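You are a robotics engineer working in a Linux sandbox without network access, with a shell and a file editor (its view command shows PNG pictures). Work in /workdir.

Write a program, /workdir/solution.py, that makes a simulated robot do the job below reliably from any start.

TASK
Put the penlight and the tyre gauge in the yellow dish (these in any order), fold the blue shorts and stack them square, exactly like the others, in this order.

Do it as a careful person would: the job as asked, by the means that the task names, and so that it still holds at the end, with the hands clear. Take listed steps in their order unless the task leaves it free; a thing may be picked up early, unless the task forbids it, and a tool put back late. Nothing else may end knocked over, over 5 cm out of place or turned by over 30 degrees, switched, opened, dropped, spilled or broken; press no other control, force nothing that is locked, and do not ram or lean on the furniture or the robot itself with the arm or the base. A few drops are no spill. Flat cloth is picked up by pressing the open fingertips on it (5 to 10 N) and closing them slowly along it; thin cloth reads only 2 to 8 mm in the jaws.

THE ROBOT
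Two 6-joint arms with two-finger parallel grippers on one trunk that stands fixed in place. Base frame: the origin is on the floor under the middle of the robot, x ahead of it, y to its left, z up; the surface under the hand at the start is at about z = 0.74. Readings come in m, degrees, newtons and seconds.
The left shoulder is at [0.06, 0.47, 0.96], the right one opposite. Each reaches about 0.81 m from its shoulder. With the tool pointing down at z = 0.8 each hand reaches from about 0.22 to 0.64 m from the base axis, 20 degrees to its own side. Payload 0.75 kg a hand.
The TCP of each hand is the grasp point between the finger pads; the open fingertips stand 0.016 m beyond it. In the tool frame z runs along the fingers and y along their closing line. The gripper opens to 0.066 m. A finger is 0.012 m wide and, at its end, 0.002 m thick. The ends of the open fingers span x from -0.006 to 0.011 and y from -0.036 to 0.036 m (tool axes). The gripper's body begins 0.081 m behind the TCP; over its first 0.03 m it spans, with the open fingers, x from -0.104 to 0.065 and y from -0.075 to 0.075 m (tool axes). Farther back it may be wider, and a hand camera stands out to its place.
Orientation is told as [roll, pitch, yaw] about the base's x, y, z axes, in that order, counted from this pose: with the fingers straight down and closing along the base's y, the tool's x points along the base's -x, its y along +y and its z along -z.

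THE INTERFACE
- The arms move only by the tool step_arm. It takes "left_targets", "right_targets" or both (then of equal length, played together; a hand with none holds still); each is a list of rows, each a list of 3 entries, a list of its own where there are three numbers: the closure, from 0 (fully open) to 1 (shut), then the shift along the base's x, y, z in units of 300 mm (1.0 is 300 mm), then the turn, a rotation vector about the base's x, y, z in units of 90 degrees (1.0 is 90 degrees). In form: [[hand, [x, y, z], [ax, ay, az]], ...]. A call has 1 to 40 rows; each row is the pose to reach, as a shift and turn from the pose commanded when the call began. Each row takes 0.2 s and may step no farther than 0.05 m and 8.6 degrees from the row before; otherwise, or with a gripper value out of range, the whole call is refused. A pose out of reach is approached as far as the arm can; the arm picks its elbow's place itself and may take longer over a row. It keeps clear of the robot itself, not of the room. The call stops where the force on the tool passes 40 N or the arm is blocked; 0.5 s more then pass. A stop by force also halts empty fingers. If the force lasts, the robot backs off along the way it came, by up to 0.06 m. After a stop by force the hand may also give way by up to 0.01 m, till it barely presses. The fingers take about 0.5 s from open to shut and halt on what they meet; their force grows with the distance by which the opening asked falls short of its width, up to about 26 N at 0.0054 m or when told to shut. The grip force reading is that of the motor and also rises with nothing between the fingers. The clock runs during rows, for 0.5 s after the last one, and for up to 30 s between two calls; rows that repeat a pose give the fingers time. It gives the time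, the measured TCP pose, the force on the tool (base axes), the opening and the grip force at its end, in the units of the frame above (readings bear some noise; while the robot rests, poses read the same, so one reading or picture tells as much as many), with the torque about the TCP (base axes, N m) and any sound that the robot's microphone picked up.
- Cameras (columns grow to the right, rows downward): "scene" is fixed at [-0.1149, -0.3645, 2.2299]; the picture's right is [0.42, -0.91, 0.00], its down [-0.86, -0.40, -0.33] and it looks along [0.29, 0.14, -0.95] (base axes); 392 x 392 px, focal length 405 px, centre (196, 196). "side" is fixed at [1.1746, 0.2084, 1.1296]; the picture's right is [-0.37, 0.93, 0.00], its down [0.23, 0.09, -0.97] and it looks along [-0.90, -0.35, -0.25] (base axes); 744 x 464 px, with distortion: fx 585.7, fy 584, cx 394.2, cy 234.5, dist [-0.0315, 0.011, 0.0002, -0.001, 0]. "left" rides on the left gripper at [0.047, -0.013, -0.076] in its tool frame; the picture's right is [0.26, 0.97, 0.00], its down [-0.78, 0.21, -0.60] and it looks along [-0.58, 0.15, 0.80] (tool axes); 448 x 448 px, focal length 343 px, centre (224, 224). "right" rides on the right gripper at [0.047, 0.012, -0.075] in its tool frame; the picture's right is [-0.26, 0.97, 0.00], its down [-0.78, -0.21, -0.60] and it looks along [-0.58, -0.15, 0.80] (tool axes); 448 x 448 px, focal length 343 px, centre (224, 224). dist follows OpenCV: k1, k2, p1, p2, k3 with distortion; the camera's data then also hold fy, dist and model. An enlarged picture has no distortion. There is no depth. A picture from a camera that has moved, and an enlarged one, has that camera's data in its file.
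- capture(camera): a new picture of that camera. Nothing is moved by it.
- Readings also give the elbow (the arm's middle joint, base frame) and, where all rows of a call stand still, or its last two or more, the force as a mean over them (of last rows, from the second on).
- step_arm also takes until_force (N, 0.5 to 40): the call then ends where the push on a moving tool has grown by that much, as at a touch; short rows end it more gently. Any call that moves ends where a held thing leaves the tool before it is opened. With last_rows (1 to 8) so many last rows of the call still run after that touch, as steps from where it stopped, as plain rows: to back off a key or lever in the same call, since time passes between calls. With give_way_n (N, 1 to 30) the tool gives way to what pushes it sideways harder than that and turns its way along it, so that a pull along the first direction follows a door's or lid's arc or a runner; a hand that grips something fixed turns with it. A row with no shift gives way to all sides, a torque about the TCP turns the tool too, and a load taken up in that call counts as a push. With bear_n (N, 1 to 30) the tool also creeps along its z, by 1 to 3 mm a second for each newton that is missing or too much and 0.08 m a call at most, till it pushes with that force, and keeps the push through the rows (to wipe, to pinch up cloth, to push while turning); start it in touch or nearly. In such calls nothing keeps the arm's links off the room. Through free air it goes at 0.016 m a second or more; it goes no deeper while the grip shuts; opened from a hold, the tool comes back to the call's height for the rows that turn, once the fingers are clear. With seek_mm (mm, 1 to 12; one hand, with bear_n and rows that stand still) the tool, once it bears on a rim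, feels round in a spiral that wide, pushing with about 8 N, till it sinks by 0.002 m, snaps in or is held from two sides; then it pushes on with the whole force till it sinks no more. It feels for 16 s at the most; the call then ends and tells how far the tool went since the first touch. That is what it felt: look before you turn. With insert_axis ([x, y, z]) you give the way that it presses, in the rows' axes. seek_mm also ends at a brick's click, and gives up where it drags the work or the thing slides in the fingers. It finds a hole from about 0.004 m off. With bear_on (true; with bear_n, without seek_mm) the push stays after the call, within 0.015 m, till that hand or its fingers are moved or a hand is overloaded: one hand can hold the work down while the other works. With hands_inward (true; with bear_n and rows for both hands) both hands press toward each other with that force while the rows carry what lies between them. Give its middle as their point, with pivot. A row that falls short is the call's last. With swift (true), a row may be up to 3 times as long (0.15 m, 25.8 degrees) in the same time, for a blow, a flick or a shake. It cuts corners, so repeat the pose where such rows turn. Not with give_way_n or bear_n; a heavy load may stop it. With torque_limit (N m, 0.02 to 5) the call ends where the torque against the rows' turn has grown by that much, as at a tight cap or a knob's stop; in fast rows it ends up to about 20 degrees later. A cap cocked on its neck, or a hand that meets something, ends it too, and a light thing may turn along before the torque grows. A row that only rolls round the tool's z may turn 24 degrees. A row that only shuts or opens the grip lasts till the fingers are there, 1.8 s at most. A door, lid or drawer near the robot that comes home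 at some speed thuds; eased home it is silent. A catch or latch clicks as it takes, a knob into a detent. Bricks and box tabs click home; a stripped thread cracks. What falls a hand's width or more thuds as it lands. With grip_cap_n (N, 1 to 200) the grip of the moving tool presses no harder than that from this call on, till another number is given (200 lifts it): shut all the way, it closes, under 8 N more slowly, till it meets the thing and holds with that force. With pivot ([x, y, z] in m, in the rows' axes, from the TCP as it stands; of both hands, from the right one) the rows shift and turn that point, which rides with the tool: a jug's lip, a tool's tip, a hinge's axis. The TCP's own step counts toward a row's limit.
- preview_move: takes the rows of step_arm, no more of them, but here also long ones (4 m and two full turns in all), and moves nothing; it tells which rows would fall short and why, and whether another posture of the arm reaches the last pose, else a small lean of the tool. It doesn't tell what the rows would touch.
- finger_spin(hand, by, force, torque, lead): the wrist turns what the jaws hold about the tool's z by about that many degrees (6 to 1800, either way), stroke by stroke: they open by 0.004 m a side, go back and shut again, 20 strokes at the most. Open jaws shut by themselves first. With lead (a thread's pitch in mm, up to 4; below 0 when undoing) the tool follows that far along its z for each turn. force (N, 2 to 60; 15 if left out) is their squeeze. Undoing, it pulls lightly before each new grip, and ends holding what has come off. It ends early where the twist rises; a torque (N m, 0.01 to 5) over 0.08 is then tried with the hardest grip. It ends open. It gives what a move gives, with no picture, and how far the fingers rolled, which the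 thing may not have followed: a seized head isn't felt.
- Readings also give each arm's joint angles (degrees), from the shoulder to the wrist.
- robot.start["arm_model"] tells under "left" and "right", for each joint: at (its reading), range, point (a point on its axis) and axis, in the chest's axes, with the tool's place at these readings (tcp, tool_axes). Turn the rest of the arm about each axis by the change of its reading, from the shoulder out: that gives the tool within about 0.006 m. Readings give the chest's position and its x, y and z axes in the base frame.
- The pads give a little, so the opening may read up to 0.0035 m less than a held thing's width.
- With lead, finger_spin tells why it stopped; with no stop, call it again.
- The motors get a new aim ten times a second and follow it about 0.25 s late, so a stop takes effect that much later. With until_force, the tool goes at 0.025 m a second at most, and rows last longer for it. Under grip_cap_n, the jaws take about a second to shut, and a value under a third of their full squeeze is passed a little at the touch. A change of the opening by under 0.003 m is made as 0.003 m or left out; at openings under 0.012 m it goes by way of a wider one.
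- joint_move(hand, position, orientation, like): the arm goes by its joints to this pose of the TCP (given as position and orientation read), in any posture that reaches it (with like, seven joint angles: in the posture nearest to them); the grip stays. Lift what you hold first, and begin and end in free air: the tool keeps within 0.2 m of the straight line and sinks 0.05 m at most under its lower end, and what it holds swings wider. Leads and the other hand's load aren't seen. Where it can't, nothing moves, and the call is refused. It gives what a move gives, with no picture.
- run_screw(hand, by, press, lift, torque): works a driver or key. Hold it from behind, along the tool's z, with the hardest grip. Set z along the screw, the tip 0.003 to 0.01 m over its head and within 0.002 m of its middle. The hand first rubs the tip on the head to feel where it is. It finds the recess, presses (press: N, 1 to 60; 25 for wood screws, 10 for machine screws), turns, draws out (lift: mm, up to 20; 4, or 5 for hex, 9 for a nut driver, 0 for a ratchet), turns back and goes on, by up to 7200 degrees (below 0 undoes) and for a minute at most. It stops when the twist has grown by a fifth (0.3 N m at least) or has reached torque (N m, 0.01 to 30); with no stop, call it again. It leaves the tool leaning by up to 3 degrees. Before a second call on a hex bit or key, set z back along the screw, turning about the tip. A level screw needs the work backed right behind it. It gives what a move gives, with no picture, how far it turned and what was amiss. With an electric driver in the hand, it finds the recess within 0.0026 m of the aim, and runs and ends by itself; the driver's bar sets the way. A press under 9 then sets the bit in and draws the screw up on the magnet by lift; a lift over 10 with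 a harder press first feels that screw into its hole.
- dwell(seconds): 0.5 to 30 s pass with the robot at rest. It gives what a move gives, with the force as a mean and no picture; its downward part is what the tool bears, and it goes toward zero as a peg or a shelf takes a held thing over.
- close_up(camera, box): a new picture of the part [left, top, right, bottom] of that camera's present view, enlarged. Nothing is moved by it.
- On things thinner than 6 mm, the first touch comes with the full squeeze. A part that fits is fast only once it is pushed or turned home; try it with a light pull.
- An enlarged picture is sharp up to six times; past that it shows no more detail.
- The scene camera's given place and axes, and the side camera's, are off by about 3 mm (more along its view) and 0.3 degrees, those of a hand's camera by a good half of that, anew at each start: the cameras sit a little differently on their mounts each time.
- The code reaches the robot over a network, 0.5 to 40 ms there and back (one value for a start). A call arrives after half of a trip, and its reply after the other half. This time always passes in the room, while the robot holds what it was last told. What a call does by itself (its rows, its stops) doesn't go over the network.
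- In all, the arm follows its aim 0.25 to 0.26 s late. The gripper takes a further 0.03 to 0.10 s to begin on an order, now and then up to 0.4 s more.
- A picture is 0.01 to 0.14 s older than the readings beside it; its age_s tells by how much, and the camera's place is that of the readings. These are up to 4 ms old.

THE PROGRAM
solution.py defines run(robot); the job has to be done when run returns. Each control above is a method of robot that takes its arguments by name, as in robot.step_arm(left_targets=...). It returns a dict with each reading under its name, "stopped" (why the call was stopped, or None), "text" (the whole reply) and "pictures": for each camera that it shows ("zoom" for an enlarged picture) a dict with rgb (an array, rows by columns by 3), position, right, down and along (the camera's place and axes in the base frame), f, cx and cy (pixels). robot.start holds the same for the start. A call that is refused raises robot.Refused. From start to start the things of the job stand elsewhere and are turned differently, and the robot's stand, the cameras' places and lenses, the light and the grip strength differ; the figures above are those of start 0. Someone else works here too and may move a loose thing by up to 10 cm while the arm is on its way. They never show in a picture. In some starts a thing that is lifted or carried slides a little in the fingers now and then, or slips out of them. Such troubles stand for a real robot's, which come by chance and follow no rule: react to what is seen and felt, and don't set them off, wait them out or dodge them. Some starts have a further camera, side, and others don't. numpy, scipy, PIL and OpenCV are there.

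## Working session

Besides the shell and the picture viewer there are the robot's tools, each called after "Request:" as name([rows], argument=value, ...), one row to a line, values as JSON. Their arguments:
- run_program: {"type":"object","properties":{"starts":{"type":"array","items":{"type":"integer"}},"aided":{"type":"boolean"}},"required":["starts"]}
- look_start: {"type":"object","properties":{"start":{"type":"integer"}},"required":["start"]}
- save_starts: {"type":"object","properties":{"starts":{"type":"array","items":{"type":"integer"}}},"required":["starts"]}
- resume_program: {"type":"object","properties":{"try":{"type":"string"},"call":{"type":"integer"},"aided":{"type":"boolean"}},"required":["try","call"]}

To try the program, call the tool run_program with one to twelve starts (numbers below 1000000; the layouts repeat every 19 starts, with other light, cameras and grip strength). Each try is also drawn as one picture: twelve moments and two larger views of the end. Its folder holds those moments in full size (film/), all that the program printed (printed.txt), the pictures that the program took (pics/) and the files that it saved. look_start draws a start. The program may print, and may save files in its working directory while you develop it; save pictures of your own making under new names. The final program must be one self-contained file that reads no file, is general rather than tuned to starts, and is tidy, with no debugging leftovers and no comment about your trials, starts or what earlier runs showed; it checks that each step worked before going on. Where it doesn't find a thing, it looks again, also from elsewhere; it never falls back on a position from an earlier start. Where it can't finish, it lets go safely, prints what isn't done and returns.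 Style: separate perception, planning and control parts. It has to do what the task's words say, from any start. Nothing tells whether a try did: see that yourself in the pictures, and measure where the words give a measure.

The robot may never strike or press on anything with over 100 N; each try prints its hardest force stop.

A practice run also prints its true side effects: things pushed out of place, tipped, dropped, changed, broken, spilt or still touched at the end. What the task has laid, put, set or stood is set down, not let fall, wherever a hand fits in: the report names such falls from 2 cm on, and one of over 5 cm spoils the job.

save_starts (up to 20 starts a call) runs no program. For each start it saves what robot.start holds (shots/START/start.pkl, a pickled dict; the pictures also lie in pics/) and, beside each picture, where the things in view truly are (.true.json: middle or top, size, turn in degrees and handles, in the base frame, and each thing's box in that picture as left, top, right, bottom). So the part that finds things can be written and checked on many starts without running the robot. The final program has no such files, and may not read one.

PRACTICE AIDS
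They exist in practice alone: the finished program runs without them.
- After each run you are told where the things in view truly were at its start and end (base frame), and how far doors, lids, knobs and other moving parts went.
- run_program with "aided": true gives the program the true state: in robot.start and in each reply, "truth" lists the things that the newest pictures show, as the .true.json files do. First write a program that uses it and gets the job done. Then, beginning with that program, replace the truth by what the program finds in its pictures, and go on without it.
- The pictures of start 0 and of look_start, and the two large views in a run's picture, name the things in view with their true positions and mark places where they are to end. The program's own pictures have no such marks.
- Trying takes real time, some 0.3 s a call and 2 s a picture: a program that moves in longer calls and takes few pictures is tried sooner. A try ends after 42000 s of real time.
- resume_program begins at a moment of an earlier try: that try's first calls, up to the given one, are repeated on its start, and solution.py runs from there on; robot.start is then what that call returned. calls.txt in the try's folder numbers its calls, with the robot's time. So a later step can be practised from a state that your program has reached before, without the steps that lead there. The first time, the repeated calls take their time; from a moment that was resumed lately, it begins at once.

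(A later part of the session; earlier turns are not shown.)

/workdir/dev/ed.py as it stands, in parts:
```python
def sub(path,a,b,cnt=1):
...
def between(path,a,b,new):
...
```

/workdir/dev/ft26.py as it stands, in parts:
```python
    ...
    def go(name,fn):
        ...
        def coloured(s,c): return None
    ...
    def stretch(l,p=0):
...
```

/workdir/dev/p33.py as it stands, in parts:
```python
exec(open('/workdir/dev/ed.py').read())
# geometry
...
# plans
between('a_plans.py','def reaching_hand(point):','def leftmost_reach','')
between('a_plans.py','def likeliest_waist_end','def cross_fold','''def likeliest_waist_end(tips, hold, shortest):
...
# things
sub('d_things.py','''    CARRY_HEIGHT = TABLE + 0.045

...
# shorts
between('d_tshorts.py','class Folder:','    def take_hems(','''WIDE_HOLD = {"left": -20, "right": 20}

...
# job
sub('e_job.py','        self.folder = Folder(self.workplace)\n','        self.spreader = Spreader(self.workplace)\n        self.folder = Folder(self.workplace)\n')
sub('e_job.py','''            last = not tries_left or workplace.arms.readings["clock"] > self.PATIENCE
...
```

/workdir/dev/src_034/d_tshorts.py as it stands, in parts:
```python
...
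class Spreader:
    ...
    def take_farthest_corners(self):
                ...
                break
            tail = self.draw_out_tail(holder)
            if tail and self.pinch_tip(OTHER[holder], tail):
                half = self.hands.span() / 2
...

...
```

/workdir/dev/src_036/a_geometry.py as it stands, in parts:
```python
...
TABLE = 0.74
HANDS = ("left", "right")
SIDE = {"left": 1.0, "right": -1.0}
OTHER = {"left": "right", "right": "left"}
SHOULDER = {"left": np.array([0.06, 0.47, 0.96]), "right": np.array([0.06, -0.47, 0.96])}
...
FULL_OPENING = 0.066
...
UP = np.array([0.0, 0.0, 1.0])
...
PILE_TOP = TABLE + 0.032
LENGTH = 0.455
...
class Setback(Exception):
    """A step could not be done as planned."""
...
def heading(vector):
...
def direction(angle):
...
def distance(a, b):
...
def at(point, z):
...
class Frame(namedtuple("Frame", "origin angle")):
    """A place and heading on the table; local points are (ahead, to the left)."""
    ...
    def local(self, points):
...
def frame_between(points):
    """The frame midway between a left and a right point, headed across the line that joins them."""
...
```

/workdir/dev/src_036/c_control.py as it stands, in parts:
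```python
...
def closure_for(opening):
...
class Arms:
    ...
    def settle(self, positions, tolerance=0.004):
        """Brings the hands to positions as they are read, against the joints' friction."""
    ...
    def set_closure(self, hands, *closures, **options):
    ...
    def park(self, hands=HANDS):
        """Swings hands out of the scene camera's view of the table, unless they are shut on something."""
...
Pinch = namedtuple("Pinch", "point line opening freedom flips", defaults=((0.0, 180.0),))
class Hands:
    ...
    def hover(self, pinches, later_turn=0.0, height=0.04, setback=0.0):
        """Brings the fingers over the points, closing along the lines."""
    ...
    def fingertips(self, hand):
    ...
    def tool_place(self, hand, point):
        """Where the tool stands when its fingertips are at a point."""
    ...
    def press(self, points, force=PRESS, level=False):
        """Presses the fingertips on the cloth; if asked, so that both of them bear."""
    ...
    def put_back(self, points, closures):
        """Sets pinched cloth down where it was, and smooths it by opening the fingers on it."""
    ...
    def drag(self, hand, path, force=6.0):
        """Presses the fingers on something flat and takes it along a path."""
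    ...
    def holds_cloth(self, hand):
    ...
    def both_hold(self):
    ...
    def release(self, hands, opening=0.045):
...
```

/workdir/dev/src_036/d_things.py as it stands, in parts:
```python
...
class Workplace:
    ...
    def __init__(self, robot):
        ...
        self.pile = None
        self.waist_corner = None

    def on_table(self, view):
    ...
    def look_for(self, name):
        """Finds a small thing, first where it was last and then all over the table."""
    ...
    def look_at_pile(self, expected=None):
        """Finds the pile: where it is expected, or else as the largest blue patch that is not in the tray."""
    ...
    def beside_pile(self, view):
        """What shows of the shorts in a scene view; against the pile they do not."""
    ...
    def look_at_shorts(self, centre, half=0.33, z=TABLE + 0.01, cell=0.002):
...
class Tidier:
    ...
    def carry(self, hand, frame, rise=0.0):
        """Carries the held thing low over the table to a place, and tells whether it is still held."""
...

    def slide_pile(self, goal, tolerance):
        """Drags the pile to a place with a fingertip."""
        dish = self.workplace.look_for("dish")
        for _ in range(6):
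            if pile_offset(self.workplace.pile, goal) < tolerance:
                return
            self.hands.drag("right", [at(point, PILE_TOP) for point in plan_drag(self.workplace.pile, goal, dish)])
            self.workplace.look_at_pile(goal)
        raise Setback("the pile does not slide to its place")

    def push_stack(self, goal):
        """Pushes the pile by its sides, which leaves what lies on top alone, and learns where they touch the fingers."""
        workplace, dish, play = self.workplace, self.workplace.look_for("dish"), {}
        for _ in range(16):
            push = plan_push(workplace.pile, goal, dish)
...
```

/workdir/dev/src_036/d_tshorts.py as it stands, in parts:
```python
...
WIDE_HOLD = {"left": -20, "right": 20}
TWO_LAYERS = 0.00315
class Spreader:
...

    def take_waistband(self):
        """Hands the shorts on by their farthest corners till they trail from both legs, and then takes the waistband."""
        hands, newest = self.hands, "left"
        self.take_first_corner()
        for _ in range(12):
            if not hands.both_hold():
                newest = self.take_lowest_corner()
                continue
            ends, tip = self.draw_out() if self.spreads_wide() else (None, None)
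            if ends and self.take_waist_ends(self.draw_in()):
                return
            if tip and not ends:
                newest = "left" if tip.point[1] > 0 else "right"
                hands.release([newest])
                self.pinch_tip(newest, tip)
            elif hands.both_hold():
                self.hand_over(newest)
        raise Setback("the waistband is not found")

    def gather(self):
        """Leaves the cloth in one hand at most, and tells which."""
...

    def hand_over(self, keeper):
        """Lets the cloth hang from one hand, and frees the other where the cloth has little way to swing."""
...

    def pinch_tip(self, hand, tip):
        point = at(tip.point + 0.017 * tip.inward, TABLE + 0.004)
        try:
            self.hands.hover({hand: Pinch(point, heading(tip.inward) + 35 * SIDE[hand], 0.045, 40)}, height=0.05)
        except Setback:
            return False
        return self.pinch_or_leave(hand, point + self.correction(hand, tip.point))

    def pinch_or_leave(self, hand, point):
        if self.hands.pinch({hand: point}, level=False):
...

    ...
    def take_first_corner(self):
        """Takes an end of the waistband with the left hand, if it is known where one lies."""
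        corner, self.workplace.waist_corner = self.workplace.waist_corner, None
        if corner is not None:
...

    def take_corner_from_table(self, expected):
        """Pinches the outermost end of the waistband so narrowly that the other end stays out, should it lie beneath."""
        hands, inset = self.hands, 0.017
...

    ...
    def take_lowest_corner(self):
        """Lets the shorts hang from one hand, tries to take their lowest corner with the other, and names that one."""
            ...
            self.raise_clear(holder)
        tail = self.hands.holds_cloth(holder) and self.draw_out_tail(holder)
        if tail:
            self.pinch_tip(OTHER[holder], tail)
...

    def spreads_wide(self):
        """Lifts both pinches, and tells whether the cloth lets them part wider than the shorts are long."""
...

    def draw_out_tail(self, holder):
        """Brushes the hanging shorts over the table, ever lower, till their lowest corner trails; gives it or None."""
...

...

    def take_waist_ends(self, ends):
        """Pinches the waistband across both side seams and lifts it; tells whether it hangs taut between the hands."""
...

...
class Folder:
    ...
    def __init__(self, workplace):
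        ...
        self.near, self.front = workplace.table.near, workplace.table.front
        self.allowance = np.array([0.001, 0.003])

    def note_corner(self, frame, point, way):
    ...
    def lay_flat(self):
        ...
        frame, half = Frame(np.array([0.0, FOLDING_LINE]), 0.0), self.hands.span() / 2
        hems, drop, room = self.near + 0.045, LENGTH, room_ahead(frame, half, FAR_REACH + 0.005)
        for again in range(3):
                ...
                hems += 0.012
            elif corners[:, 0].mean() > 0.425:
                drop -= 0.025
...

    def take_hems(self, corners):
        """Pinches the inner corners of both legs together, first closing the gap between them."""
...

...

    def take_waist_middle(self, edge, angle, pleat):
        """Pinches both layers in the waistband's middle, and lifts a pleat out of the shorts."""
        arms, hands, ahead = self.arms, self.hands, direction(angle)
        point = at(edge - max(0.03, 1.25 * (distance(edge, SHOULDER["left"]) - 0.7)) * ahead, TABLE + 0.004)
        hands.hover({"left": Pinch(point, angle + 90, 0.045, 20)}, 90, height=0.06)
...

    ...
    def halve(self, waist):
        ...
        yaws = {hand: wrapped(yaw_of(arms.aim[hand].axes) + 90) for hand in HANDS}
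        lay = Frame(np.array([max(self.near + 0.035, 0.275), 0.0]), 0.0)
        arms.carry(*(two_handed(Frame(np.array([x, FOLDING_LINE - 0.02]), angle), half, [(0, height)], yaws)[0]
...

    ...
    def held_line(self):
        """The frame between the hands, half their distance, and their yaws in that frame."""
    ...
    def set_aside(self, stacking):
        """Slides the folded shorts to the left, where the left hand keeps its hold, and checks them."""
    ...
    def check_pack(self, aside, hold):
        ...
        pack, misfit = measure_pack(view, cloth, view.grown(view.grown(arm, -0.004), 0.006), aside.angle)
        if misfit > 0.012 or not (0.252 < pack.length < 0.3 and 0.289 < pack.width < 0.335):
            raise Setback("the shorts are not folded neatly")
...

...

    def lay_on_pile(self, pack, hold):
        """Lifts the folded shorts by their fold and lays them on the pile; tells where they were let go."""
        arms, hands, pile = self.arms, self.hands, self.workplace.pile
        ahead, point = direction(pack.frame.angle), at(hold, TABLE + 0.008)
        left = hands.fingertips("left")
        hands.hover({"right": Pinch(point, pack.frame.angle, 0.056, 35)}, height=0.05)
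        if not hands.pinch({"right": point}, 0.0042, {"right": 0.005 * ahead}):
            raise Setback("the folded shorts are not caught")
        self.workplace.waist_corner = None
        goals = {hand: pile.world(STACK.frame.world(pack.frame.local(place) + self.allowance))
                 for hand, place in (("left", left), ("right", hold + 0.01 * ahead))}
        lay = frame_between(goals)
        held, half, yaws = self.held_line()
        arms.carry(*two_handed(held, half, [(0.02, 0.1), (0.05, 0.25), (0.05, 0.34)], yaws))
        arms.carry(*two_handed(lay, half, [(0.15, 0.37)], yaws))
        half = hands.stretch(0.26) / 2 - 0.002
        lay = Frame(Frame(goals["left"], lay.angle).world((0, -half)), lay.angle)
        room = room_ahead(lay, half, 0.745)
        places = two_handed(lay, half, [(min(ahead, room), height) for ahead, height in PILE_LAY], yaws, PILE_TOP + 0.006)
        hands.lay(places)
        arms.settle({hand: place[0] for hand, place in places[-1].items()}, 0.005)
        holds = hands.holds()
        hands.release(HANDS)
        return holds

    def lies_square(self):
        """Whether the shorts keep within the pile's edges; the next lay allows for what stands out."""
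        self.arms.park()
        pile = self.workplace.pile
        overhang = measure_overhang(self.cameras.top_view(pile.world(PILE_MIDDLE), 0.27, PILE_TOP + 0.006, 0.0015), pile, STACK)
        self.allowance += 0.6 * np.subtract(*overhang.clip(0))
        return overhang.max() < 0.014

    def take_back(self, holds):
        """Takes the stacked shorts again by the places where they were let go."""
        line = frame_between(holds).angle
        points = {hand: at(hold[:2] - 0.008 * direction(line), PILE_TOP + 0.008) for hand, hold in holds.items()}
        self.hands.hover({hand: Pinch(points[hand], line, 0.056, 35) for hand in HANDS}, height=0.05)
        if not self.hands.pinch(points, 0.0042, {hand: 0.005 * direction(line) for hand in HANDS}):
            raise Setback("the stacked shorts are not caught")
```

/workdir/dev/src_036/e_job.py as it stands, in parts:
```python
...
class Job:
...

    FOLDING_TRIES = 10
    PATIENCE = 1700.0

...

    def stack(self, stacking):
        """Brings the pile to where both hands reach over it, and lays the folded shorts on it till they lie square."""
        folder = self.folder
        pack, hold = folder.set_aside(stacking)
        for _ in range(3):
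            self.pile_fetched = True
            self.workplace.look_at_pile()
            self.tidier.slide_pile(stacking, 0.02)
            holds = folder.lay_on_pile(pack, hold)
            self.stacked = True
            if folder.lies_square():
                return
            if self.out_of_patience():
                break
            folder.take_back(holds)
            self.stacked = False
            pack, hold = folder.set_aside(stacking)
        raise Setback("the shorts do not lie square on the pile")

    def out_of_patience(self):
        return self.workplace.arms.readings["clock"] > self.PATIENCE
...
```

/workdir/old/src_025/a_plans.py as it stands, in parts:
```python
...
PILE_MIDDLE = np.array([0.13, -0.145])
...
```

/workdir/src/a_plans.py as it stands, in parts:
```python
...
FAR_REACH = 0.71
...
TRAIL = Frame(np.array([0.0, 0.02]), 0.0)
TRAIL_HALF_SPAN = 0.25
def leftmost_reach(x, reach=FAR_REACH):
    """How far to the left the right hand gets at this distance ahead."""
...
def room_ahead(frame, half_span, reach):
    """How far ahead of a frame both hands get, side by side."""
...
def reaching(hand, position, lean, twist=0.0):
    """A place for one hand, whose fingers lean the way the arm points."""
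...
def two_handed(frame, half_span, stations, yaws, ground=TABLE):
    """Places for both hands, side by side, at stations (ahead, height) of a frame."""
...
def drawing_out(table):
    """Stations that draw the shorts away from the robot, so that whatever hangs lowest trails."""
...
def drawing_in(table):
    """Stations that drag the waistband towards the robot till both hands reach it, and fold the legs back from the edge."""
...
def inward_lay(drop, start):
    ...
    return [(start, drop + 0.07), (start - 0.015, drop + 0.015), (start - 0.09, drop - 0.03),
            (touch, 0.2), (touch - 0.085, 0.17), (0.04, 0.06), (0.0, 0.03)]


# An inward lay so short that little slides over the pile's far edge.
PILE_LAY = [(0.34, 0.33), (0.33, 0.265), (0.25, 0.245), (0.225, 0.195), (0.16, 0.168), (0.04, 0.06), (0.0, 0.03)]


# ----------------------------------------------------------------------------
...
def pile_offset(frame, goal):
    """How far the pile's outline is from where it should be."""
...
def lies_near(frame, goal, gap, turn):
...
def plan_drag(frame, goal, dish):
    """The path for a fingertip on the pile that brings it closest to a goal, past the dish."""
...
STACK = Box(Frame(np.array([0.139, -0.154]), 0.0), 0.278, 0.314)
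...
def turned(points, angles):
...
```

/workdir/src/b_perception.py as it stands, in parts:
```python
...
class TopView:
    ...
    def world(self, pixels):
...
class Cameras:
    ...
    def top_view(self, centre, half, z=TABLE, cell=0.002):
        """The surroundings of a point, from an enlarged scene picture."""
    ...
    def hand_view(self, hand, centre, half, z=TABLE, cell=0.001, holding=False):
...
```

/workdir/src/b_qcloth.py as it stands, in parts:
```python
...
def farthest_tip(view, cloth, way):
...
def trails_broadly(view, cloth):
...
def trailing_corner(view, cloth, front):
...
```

View /workdir/view/a.png

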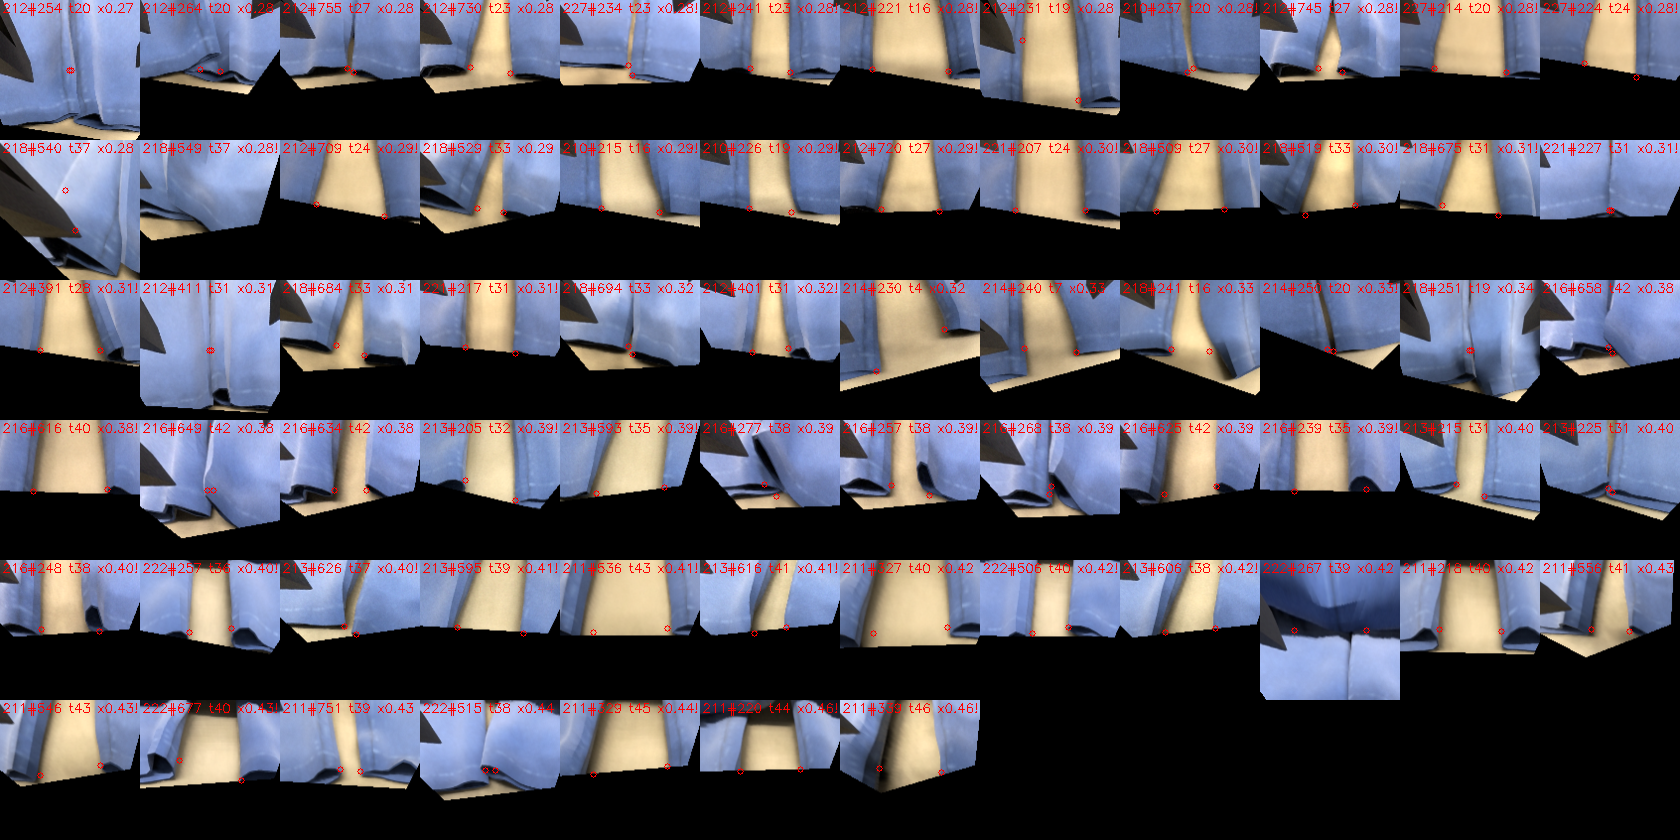

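```bash
cd /workdir && cat > /tmp/e3.py <<'EOF'
exec(open('/workdir/dev/ed.py').read())
F='d_tshorts.py'
between(F,'    def take_waistband(self):','    def gather(self):','''    def take_waistband(self):
        """Hands the shorts on by their farthest corners till they trail from both legs, and then takes the waistband."""
        hands = self.hands
        for _ in range(6):
            self.take_first_corner()
            newest = self.take_lowest_corner()
            by_legs, corner = self.draw_out()
            if corner and not by_legs:
                newest = "left" if corner.point[1] > 0 else "right"
                hands.release([newest])
                self.pinch_tip(newest, corner)
                by_legs, _ = self.draw_out()
            if by_legs and self.take_waist_ends(self.draw_in()):
                return
            if hands.both_hold():
                self.hand_over(newest)
        raise Setback("the waistband is not found")

''')
between(F,'    def pinch_tip(self, hand, tip):','    def pinch_or_leave(','''    def pinch_tip(self, hand, tip):
        point = at(tip.point + 0.017 * tip.inward, TABLE + 0.004)
        try:
            self.hands.hover({hand: Pinch(point, heading(tip.inward) + 35 * SIDE[hand], 0.045, 40)}, height=0.05)
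        except Setback:
            return
        self.pinch_or_leave(hand, point + self.correction(hand, tip.point))

''')
sub(F,'''        """Takes an end of the waistband with the left hand, if it is known where one lies."""
        corner, self.workplace.waist_corner = self.workplace.waist_corner, None''','''        """Takes a corner of the shorts with the left hand, if it is known where one lies."""
        corner, self.workplace.loose_corner = self.workplace.loose_corner, None''')
sub(F,'Pinches the outermost end of the waistband so narrowly that the other end stays out, should it lie beneath.','Pinches the outermost corner so narrowly that another stays out, should it lie beneath.')
sub(F,'waist_corner','loose_corner',0); sub('d_things.py','waist_corner','loose_corner',0); sub('e_job.py','waist_corner','loose_corner',0)
between(F,'    def draw_out_tail(self, holder):','    def take_waist_ends(self, ends):','''    def brush(self, holder, x, height, twist):
        """Sweeps the hanging shorts sideways over the table, and gives the end that trails or None."""
        side = SIDE[holder]
        start = -side * leftmost_reach(x, 0.585 if height > 0.5 else 0.63)
        self.arms.carry(reaching(holder, (x, start, TABLE + height + 0.18), 100, twist), hold=4)
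        self.arms.carry(reaching(holder, (x, 0.3 * side, TABLE + height), 70, twist), step=0.035)
        view = self.cameras.top_view((x, 0.03 * side), 0.23, TABLE + 0.005, 0.0015)
        beneath = self.workplace.on_table(view) & (np.abs(view.points[..., 0] - x) < 0.13)
        return farthest_tip(view, self.workplace.beside_pile(view) & beneath, (0.0, -side))

    def draw_out_tail(self, holder):
        """Brushes the shorts ever lower till their lowest corner trails, and anew while that is folded under; gives it or None."""
        x, height, twists = max(0.36, self.workplace.table.near + 0.1), 0.55, [0, 45, -45, 0]
        while height > 0.1 and self.hands.holds_cloth(holder):
            tail = self.brush(holder, x, height, twists[0])
            if tail and tail.point[0] < self.front:
                x = min(x + 0.07, 0.51)
            elif tail and SIDE[holder] * tail.point[1] < 0.12 and distance(tail.point, SHOULDER[OTHER[holder]]) < 0.685:
                twists.pop(0)
                if tail.sharpness > 0.655 or not twists:
                    return tail
                continue
            height -= 0.08
        return None

    def trail(self, stations, ground):
        self.hands.lay(two_handed(TRAIL, TRAIL_HALF_SPAN, stations, WIDE_HOLD, ground))

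    def look_at_trail(self):
        return self.workplace.look_at_shorts(TRAIL.world((0.5, 0)), cell=0.0015)

    def draw_out(self):
        """Draws the shorts away from the robot by two far corners; tells whether these are the legs', and what trails."""
        if not (self.hands.both_hold() and self.spreads_wide()):
            return False, None
        self.trail(drawing_out(self.workplace.table), TABLE + 0.02)
        view, cloth = self.look_at_trail()
        return trails_broadly(view, cloth), trailing_corner(view, cloth, self.front)

    def draw_in(self):
        """Draws the shorts towards the robot by their legs, lets go and gives the waistband's ends or None."""
        self.trail(drawing_in(self.workplace.table), TABLE)
        hold = self.hands.fingertips("left")
        self.hands.release(HANDS)
        ends = waistband_ends(*self.look_at_trail())
        if ends is None:
            self.workplace.loose_corner = Frame(hold[:2] + (0, 0.02), -90.0)
        return ends

''')
sub(F,'''        tail = self.hands.holds_cloth(holder) and self.draw_out_tail(holder)
''','''        tail = self.draw_out_tail(holder)
''')
# ---- flat lay and hems
sub(F,'self.near + 0.045, LENGTH, room_ahead(frame, half, FAR_REACH + 0.005)','self.near + 0.03, LENGTH, room_ahead(frame, half, FAR_REACH - 0.015)')
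sub(F,'corners[:, 0].mean() > 0.425:','corners[:, 0].mean() > 0.405 + 0.012 * again:')
between(F,'    def take_hems(self, corners):','    def take_waist_middle(','''    def hover_at_hems(self, corners):
        """Brings the right hand over the legs' inner corners, far enough back to see them; gives them as seen or None."""
        middle = corners.mean(axis=0)
        skew = np.clip(np.degrees(np.arctan2(corners[0, 0] - corners[1, 0], 0.06)), -30, 30)
        line = max(90 + skew, np.interp(distance(middle, SHOULDER["right"]), (0.6, 0.68), (60, 105)))
        setback = np.interp(middle[0], (0.27, 0.36), (0, 0.035))
        pinch = Pinch(at(middle + (0.018, 0), TABLE + 0.004), line, FULL_OPENING, 10)
        self.hands.hover({"right": pinch}, 90, 0.06 + 0.3 * setback, setback)
        view = self.cameras.hand_view("right", middle, 0.11, TABLE + 0.005)
        return inner_hem_corners(view, view.coloured("blue"), Frame(middle, 180.0))

    def take_hems(self, corners):
        """Pinches the inner corners of both legs together, first closing the gap between them."""
        trusted, misses, side, former_gap = 0.09, 0, 1, np.inf
        for attempt in range(9):
            middle, seen = corners.mean(axis=0), self.hover_at_hems(corners)
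            if seen is not None and distance(seen.mean(axis=0), middle) < trusted:
                corners = seen
            if distance(corners.mean(axis=0), middle) > 0.025:
                continue
            (x, y), gap, trusted = corners.mean(axis=0), corners[1, 1] - corners[0, 1], 0.022
            point = at((max(x + 0.018, self.near + 0.02), y), TABLE + 0.004)
            if gap > (0.022 if attempt < 3 or attempt % 2 else 0.045):
                side = side if gap < former_gap - 0.005 else -side
                corners, former_gap = self.close_gap(corners, point, side if gap > 0.05 else 0), gap
                continue
            if self.hands.pinch({"right": point}, TWO_LAYERS, lift=0.04):
                return
            self.hands.put_back({"right": point}, {"right": closure_for(0.05)})
            misses += 1
            if misses == 4:
                break
        raise Setback("the legs' ends are not caught")

    def close_gap(self, corners, point, side):
        """Draws the left leg's end (side 1), the right one's (-1) or both (0) to the middle; tells where they should be now."""
        arms, hands = self.arms, self.hands
        gap = corners[1, 1] - corners[0, 1]
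        point = point + (0, side * (gap - 0.042) / 2, 0)
        opening = max(FULL_OPENING + 0.008 - gap, 0.025)
        hands.press({"right": point}, level=True)
        arms.set_closure(["right"], closure_for(opening))
        arms.settle({"right": hands.tool_place("right", point) + 0.04 * UP}, 0.02)
        return corners + np.outer((min(1 - side, 1), max(-1 - side, -1)), (0, (FULL_OPENING - opening) / 2))

''')
sub(F,'edge - max(0.03, 1.25','edge - max(0.035, 1.25')
sub(F,'np.array([max(self.near + 0.035, 0.275), 0.0])','np.array([np.clip(self.near + 0.047, 0.275, 0.372), 0.0])')
# ---- stacking
sub(F,'''        self.allowance = np.array([0.001, 0.003])
''','')
sub(F,'(0.252 < pack.length < 0.3 and 0.289 < pack.width < 0.335)','(0.256 < pack.length < 0.3 and 0.292 < pack.width < 0.335)')
between(F,'    def lay_on_pile(self, pack, hold):',None,'''    def lay_on_pile(self, pack, hold):
        """Lifts the folded shorts by their fold and lays them on the pile; tells where they were let go."""
        hands, pile = self.hands, self.workplace.pile
        ahead, point = direction(pack.frame.angle), at(hold, TABLE + 0.008)
        left = hands.fingertips("left")
        hands.hover({"right": Pinch(point, pack.frame.angle, 0.056, 35)}, height=0.05)
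        if not hands.pinch({"right": point}, 0.0042, {"right": 0.005 * ahead}):
            raise Setback("the folded shorts are not caught")
        self.workplace.loose_corner = None
        goals = {hand: pile.world(STACK.frame.world(pack.frame.local(place) + LAYING_DRIFT))
                 for hand, place in (("left", left), ("right", hold + 0.01 * ahead))}
        held, half, yaws = self.held_line()
        self.arms.carry(*two_handed(held, half, [(0.02, 0.1), (0.05, 0.25), (0.05, 0.34)], yaws))
        self.arms.carry(*two_handed(frame_between(goals), half, [(0.15, 0.37)], yaws))
        return self.lay_hanging(goals, yaws)

    def lay_hanging(self, goals, yaws):
        """Lays the hanging shorts on the pile so that the hands end at their goals; tells where they let go."""
        hands, angle = self.hands, frame_between(goals).angle
        half = hands.stretch(0.26) / 2 - 0.002
        lay = Frame(Frame(goals["left"], angle).world((0, -half)), angle)
        room = room_ahead(lay, half, 0.745)
        places = two_handed(lay, half, [(min(ahead, room), height) for ahead, height in PILE_LAY], yaws, PILE_TOP + 0.006)
        hands.lay(places)
        self.arms.settle({hand: place[0] for hand, place in places[-1].items()}, 0.005)
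        holds = hands.holds()
        hands.release(HANDS)
        return holds

    def correction(self, pack):
        """The shift that the stacked shorts need, or None if they lie square; a small pack may stand out less on one side."""
        self.arms.park()
        pile = self.workplace.pile
        overhang = measure_overhang(self.cameras.top_view(pile.world(PILE_MIDDLE), 0.27, PILE_TOP + 0.006, 0.0015), pile, STACK)
        allowed = np.minimum(0.014, 0.027 + np.array([pack.length - STACK.length, pack.width - STACK.width]))
        return None if (overhang < allowed).all() else turned(0.6 * np.subtract(*overhang.clip(0)), pile.angle)

    def lay_again(self, holds, shift):
        """Peels the stacked shorts off the pile by the places where they were let go, and lays them down shifted."""
        line = frame_between(holds).angle
        points = {hand: at(hold[:2] - 0.008 * direction(line), PILE_TOP + 0.008) for hand, hold in holds.items()}
        self.hands.hover({hand: Pinch(points[hand], line, 0.056, 35) for hand in HANDS}, height=0.05)
        if not self.hands.pinch(points, 0.0042, {hand: 0.005 * direction(line) for hand in HANDS}):
            raise Setback("the stacked shorts are not caught")
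        held, half, yaws = self.held_line()
        self.arms.carry(*two_handed(held, half, PILE_LIFT, yaws, PILE_TOP), step=0.035)
        return self.lay_hanging({hand: hold[:2] + shift for hand, hold in holds.items()}, yaws)
''')
sub('a_plans.py','(0.04, 0.06), (0.0, 0.03)]\n\n\n# -','(0.04, 0.06), (0.0, 0.03)]\nPILE_LIFT = [(0.04, 0.08), (0.14, 0.18), (0.19, 0.27), (0.19, 0.34)]\n# Makes up for how the cloth settles as the fingers let it go.\nLAYING_DRIFT = np.array([0.001, 0.008])\n\n\n# -')
between('e_job.py','    def stack(self, stacking):','    def out_of_patience(','''    def stack(self, stacking):
        """Brings the pile to where both hands reach over it, and lays the folded shorts on it till they lie square."""
        folder = self.folder
        pack, hold = folder.set_aside(stacking)
        self.pile_fetched = True
        self.workplace.look_at_pile()
        self.tidier.slide_pile(stacking, 0.02)
        holds = folder.lay_on_pile(pack, hold)
        self.stacked = True
        for lays_left in reversed(range(3)):
            shift = folder.correction(pack)
            if shift is None:
                return
            if lays_left:
                holds = folder.lay_again(holds, shift)
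        raise Setback("the shorts do not lie square on the pile")

''')
sub('e_job.py','FOLDING_TRIES = 10\n    PATIENCE = 1700.0','FOLDING_TRIES = 20\n    PATIENCE = 3600.0')
between('d_things.py','    def slide_pile(self, goal, tolerance):','    def push_stack(','''    def slide_pile(self, goal, tolerance):
        """Drags the pile to a place with a fingertip, for as long as that brings it closer."""
        workplace, dish = self.workplace, self.workplace.look_for("dish")
        for _ in range(7):
            offset = pile_offset(workplace.pile, goal)
            if offset < tolerance:
                return
            self.hands.drag("right", [at(point, PILE_TOP) for point in plan_drag(workplace.pile, goal, dish)])
            if pile_offset(workplace.look_at_pile(goal), goal) > offset - 0.004 and lies_near(workplace.pile, goal, 0.04, 20):
                return
        if not lies_near(workplace.pile, goal, 0.04, 25):
            raise Setback("the pile does not slide to its place")

''')
EOF
python3 /tmp/e3.py; grep -n "pile\b.*F(\|plan_drag\|stacking_place" runs/036_start222/log.txt | cut -c1-200 | head -40; cat dev/ft26.py; cat dev/fake.py | head -120
```

```text
9:   = pile F([ 0.579 -0.117] -13.6)
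156:   = pile F([ 0.58  -0.117] -13.7)
157:   = stacking_place F([ 0.314 -0.005] 12.0)
160:   = plan_drag [array([ 0.661, -0.353]), array([ 0.688, -0.414]), array([ 0.715, -0.475])]
169:   = pile F([ 0.574 -0.262] -0.1)
394:   = pile F([ 0.573 -0.263] 0.2)
397:   = plan_drag [array([ 0.708, -0.297]), array([ 0.621, -0.154]), array([ 0.453, -0.011])]
406:   = pile F([ 0.303 -0.055] 33.7)
407:   = plan_drag [array([ 0.352, -0.064]), array([ 0.394, -0.048]), array([ 0.356, -0.032])]
416:   = pile F([ 0.303 -0.022] 27.0)
417:   = plan_drag [array([ 0.35 , -0.037]), array([ 0.353, -0.034]), array([ 0.356, -0.032])]
426:   = pile F([ 0.306 -0.017] 25.7)
427:   = plan_drag [array([ 0.352, -0.033]), array([ 0.354, -0.033]), array([ 0.356, -0.032])]
437:   = pile F([ 0.305 -0.019] 26.2)
438:   = plan_drag [array([ 0.352, -0.035]), array([ 0.354, -0.033]), array([ 0.356, -0.032])]
447:   = pile F([ 0.306 -0.017] 25.7)
448:   = plan_drag [array([ 0.396, -0.124]), array([ 0.386, -0.127]), array([ 0.376, -0.13 ])]
457:   = pile F([ 0.283 -0.027] 25.6)
464:   = pile F([ 0.282 -0.027] 25.7)
467:   = plan_drag [array([ 0.485, -0.079]), array([ 0.663, -0.127]), array([ 0.74, -0.4 ])]
476:   = pile F([ 0.631 -0.118] -35.8)
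477:   = plan_drag [array([ 0.536, -0.308]), array([ 0.643, -0.45 ]), array([ 0.615, -0.475])]
486:   = pile F([ 0.559 -0.264] 3.6)
exec(open('/workdir/dev/fake.py').read())
import pickle; PILES=pickle.load(open('/workdir/dev/piles.pkl','rb'))
TR={2:(.665,.421,-2),4:(.6,.48,8),8:(.64,.48,0),13:(.645,.47,-6)}
for i in (map(int,sys.argv[1:]) if sys.argv[1:] else range(19)):
    f=Fake(i); r=Spy(f); log('=====',i); T=truth(i); w=Workplace(r); dish=Box(Frame(np.array(T['yellow dish inside']['top'][:2]),90.),.15,.104)
    t=T.get('grey laundry tray'); t=(*t['centre'][:2],t['yaw']) if t else TR[i]; tray=Box(Frame(np.array(t[:2]),t[2]),.3,.23); g=tray_aside(w.table,tray)
    w.tray=home=tray; w.pile=Frame(*PILES[i]); a=w.arms; Td=Tidier(w); w.look_for=lambda n:dish
    def las(*x,**k): a.park(); return None,None
    w.look_at_shorts=las
    seq=iter([tray,tray._replace(frame=g)]); w.look_at_tray=lambda:next(seq); tray=tray._replace(frame=g)
    def lp(goal=None): a.park(); w.pile=goal or w.pile
    w.look_at_pile=lp; tip_near=lambda v,p,r=0:Tip(p,None,1); line=FOLDING_LINE; pa=pile_aside(w.table,w.pile,dish); E=[]; times={}
    def go(name,fn):
        log('STAGE',name); t0=f.t
        try: return fn()
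        except Exception as ex:
            import traceback; E.append(name+':'+repr(ex)+str([l.name for l in traceback.extract_tb(ex.__traceback__)][2:5]))
        finally: times[name]=round(f.t-t0)
    def things():
        nb=Box(Frame(np.array([.5,.3]),0),.07,.02); rel=relay_place(w.table,home,nb); w.cameras.held_patch=lambda *x:np.random.rand(9,9)>.5*(i%2)
        hh=w.hands.holds_thing; w.hands.holds_thing=lambda h:True
        w.hands.hover({'left':Pinch(at((.35,.3),TABLE),30,.052,45)}); Td.set_down('left',rel); a.park(); w.hands.hover({'right':Pinch(at(rel.origin,TABLE),rel.angle+90,.052,45)})
        assert picking_hand(Box(rel,.07,.02))=='right'; assert Td.carry_to_dish('penlight',dish.frame); times['relay']=rel.origin.round(2); w.hands.holds_thing=hh; a.park()
    go('things',things)
    go('room',lambda:(Td.slide_tray(g),Td.slide_pile(pa,0.03))); F=Folder(w); SP=Spreader(w)
    class V:
        def coloured(s,c): return None
    w.cameras.hand_view=lambda *x,**k:V()
    def corner():
        p=at(tray.frame.world((-0.04,0.085)),0.747); w.hands.hover({'left':Pinch(p,t[2]+90,0.045,10)},height=0.05); assert SP.pinch_or_leave('left',p)
    go('corner',corner)
    SP.second_corner=lambda:Tip(a.position('left')[:2]+(0.115,-0.075),direction(160),1)
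    spans={0.395:iter([0.36,0.335,0.335,0.335,0.335]),0.6:iter([0.47,0.61,0.61,0.61,0.61,.61,.61,.61])}
    def stretch(l,p=0):
        v=next(spans[l]) if l in spans else {0.45:0.41,0.26:0.205}.get(l)
        if v:
            ap=unit(a.position('left')-a.position('right')); d=(v-w.hands.span())/2; a.shift({h:d*SIDE[h]*ap for h in HANDS})
        return v
    w.hands.stretch=stretch
    SP.take_first_corner=lambda:None
    w.beside_pile=lambda v:True; w.on_table=lambda v:True
    ys=iter([None,0.2,0.05,None,None,None,0.0,-0.05,0.1,None,None,0.05,-0.1,0.0,0,0,0])
    def ft(v,c,way):
        y=next(ys); return None if y is None else Tip(np.array([max(0.36,F.near+0.1),-way[1]*y]),-np.array(way),1.)
    farthest_tip=ft; sd=1 if i%2 else -1
    E1={h:np.array([(0.57,0.61,0.65)[i%3]+0.02*SIDE[h]*sd,0.02*sd+0.02+0.18*SIDE[h]]) for h in HANDS}
    TL=iter([(None,Tip(np.array([F.front+0.12,0.2*sd]),unit((0.7,-0.7*sd)),.7)),(E1,None),(E1,None)]*3)
    def lat(way): a.park(); return next(TL)
    SP.look_at_trail=lat
    go('spread',SP.take_waistband)
    gaps=iter([None,.06,.06,.06,.04,.01,.01,.01,.01,.01,.01,.01,.01,.01,.01])
    def ih(v,c,g):
        x=next(gaps)
        return x and np.array([(F.near+.045,line-.028-x/2),(F.near+.045,line-.028+x/2)])
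    inner_hem_corners=ih
    waist=go('flat',F.lay_flat)
    edge_point=lambda v,c,fr,*x:fr.world((0.005,0))
    def retake(tag):
        e=w.waist_corner; keep=dict(a.aim),dict(f.c),dict(f.r),a.readings
        class VV: seen=None
        def las3(*x,**k): a.park(); return VV(),None
        w.look_at_shorts=las3; globals()['cloth_tips']=lambda *x:[Tip(e.origin,direction(e.angle+(-45 if tag=='flat' else 45)))]; globals()['tip_near']=lambda v,p,r=0:Tip(p,None,1)
        def fn():
            SP.take_corner_from_table(e); ok=w.hands.holds_cloth('left'); y=yaw_of(a.aim['left'].axes); times[tag+'yaw']=round(wrapped(y-e.angle)); assert ok or touches(w.tray,e.origin,.01)
            if ok: SP.raise_clear('left')
        go('retake '+tag,fn); a.aim,f.c,f.r,a.readings=keep; w.look_at_shorts=las; w.waist_corner=e
    retake('flat')
    go('halve',lambda:F.halve(waist)); retake('strip')
    x0=max(F.near+0.035,0.275)-0.03
    measure_strip=lambda v,c:(Frame(np.array([x0,0.235]),-90.),0.); strip_edge=lambda v,c,s,al,side:0. if side<0 else 0.245+0.1*(al-0.16)
    def cp(aside,hold):
        a.park(); fr=Frame(aside.world((0.105,-0.02)),aside.angle); return Box(fr,.28,.305),hold[:2]+(-0.012,0)
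    F.check_pack=cp; S=stacking_place(w.table,dish)
    go('across',F.fold_across); x=go('aside',lambda:F.set_aside(S)); retake('pack'); go('fetch',lambda:Td.slide_pile(S,0.02))
    if x: H=go('stack',lambda:F.lay_on_pile(*x))
    a.park(); go('back',lambda:F.take_back(H)); x=go('aside',lambda:F.set_aside(S)); H=go('stack',lambda:F.lay_on_pile(*x)); a.park()
    def nf(): a.park(); raise Setback('x')
    w.find_shorts=nf
    go('off',SP.take_off_pile); go('room2',lambda:(w.look_at_pile(),Td.slide_pile(pa,0.03)))
    go('chain',SP.take_waistband)
    go('down',SP.put_down); a.park()
    seq=iter([tray,home]); go('tray',lambda:Td.slide_tray(home.frame)); a.park()
    print(i,round(f.t),np.array(w.table).round(2),E,{k:v for k,v in times.items() if 'yaw' in k or k=='relay'},flush=True)
# kinematic stand-in for the robot: checks that solution.py's rows are legal and reachable
import sys,copy,json,os
sys.path.insert(0,'/workdir/dev'); from util import load,truth,pic
os.makedirs('/tmp/fk',exist_ok=True); os.chdir('/tmp/fk')
exec(open('/workdir/solution.py').read())
class Fake:
    class Refused(Exception): pass
    def __init__(s,i):
        s.start=load(i); s.T=list({**truth(i,'side'),**truth(i)}.values()); s.start['truth']=s.T; s.r=dict(s.start); s.t=0
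        s.c={h:(np.array(s.r[h+'_position']),Rotation.from_euler('xyz',s.r[h+'_orientation'],degrees=True).as_matrix()@DOWN) for h in HANDS}
    def step_arm(s,**k):
        c0=dict(s.c); n=len(k.get('left_targets') or k['right_targets']); assert n<=40; worst={}
        for i in range(n):
            for h in HANDS:
                if h+'_targets' not in k: continue
                g,d,w=k[h+'_targets'][i]; p=c0[h][0]+0.3*np.array(d); R=Rotation.from_rotvec(np.array(w)*np.pi/2).as_matrix()@c0[h][1]
                assert np.linalg.norm(p-s.c[h][0])<0.0501 and angle_between(R,s.c[h][1])<8.6
                s.c[h]=(p,R); worst[h]=min(worst.get(h,99),float(posture(h,p,R).slack))
                s.r[h+'_opening']=max(0.005,0.066*(1-g)); s.r[h+'_grip_force']=25.; s.r[h+'_position']=p; s.r[h+'_orientation']=Rotation.from_matrix(R@DOWN).as_euler('xyz',degrees=True); s.r[h+'_contact_force']=[0,-10*SIDE[h],12]
            worst['gap']=min(worst.get('gap',99),1000*float(clearance(s.c['left'][0],s.c['left'][1][None],s.c['right'][0],s.c['right'][1][None])[0,0]))
        s.t+=0.2*n+0.5; bad={a:round(b) for a,b in worst.items() if b<0}
        return {**s.r,'clock':s.t,'stopped':None,'text':f'BAD {bad}' if bad else 'clock'}
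    def capture(s,camera): return {'pictures':s.start['pictures'],'truth':s.T}
    def close_up(s,**k): return {'pictures':{'zoom':s.start['pictures']['scene']},'truth':s.T}
    def put(s,A,B,C,D,N):
        t=next(t for t in s.T if t['name']=='blue shorts'); t['own_corners']=[list(x) for x in (A,B,C,D)]; t['neck']=list(N)
    def parked(s):
        for h in HANDS: s.c[h]=(np.array([0.24,0.45*SIDE[h],1.0]),tool_axes(0.)); s.r[h+'_position']=s.c[h][0]; s.r[h+'_orientation']=[0,0,0]; s.start[h+'_position']=s.c[h][0]
        return s
```

```bash
cd /workdir && wc -l src/*.py && cat dev/base.py && cat dev/mk.sh dev/final.sh
```

```text
   322 src/a_geometry.py
   305 src/a_plans.py
   271 src/b_perception.py
   149 src/b_qcloth.py
   373 src/c_control.py
   259 src/d_things.py
   476 src/d_tshorts.py
   134 src/e_job.py
  2289 total
spy_on('tip_near','inner_hem_corners','measure_strip','cross_fold','measure_pack','measure_overhang','outermost_tip','likeness','plan_drag','plan_push','stacking_place','farthest_tip','trailing_waist_ends')
def mark(cls,name,before=None,after=None):
    f=getattr(cls,name)
    def w(s,*a,**k):
        if before: log('STAGE',before)
        v=f(s,*a,**k)
        if after: log('STAGE',after,_show(v) if isinstance(v,(bool,np.bool_)) else '')
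        return v
    setattr(cls,name,w)
mark(Job,'fold_and_stack','room'); mark(Spreader,'take_waistband','corner','hung'); mark(Spreader,'take_corner_from_table','retake','retaken'); mark(Spreader,'take_lowest_corner','tail'); mark(Spreader,'draw_out','trail'); mark(Spreader,'draw_in','drawin'); mark(Spreader,'take_waist_ends','ends','ended')
mark(Folder,'lay_flat','lay'); mark(Folder,'take_centre_line','flat','line')
mark(Folder,'halve',None,'halved'); mark(Folder,'check_pack','packed'); mark(Folder,'lay_on_pile','fetched','stacked'); mark(Job,'return_pile','push','pushed')
mark(Spreader,'take_off_pile','off'); mark(Folder,'take_back','back'); mark(Spreader,'put_down','down'); mark(Job,'check_dish','end')
_att=Job.attempt
def attempt(s,step):
    def st():
        try: step()
        except (ValueError,IndexError):
            import traceback; log(traceback.format_exc()); raise
    v=_att(s,st)
    if v: log('SETBACK',v)
    return v
Job.attempt=attempt
_lo=Folder.lies_square
def lo(s):
    v=_lo(s)
    if 'side' in s.arms.robot.start['pictures']: s.cameras.picture('side')
    return v
Folder.lies_square=lo
_lp=Workplace.look_at_pile
def lp(s,*a):
    v=_lp(s,*a); log('   = pile',_show(v)); return v
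Workplace.look_at_pile=lp
_st=Hands.stretch
def stretch(s,longest,pull=7.5):
    v=_st(s,longest,pull); log('   = span',longest,round(v,3))
    if longest in (0.395,): s.arms.robot.capture(camera='scene')
    return v
Hands.stretch=stretch
main=run
CAP=8200
_pl=Arms._play
def pl(s,*a):
    if time.time()-T0>CAP: raise KeyError('dev cap')
    return _pl(s,*a)
Arms._play=pl
_stack=Job.stack
def stack(s,x):
    _stack(s,x); log('STAGE square')
Job.stack=stack
#!/bin/bash
cd /workdir; cat src/a_geometry.py src/a_plans.py src/b_*.py src/c_control.py src/d_*.py src/e_job.py dev/dbg.py dev/ids.py dev/$1 dev/wrap.py > solution.py; python3 -m py_compile solution.py
#!/bin/bash
cd /workdir; cat src/a_geometry.py src/a_plans.py src/b_*.py src/c_control.py src/d_*.py src/e_job.py > solution.py; python3 -m py_compile solution.py
```

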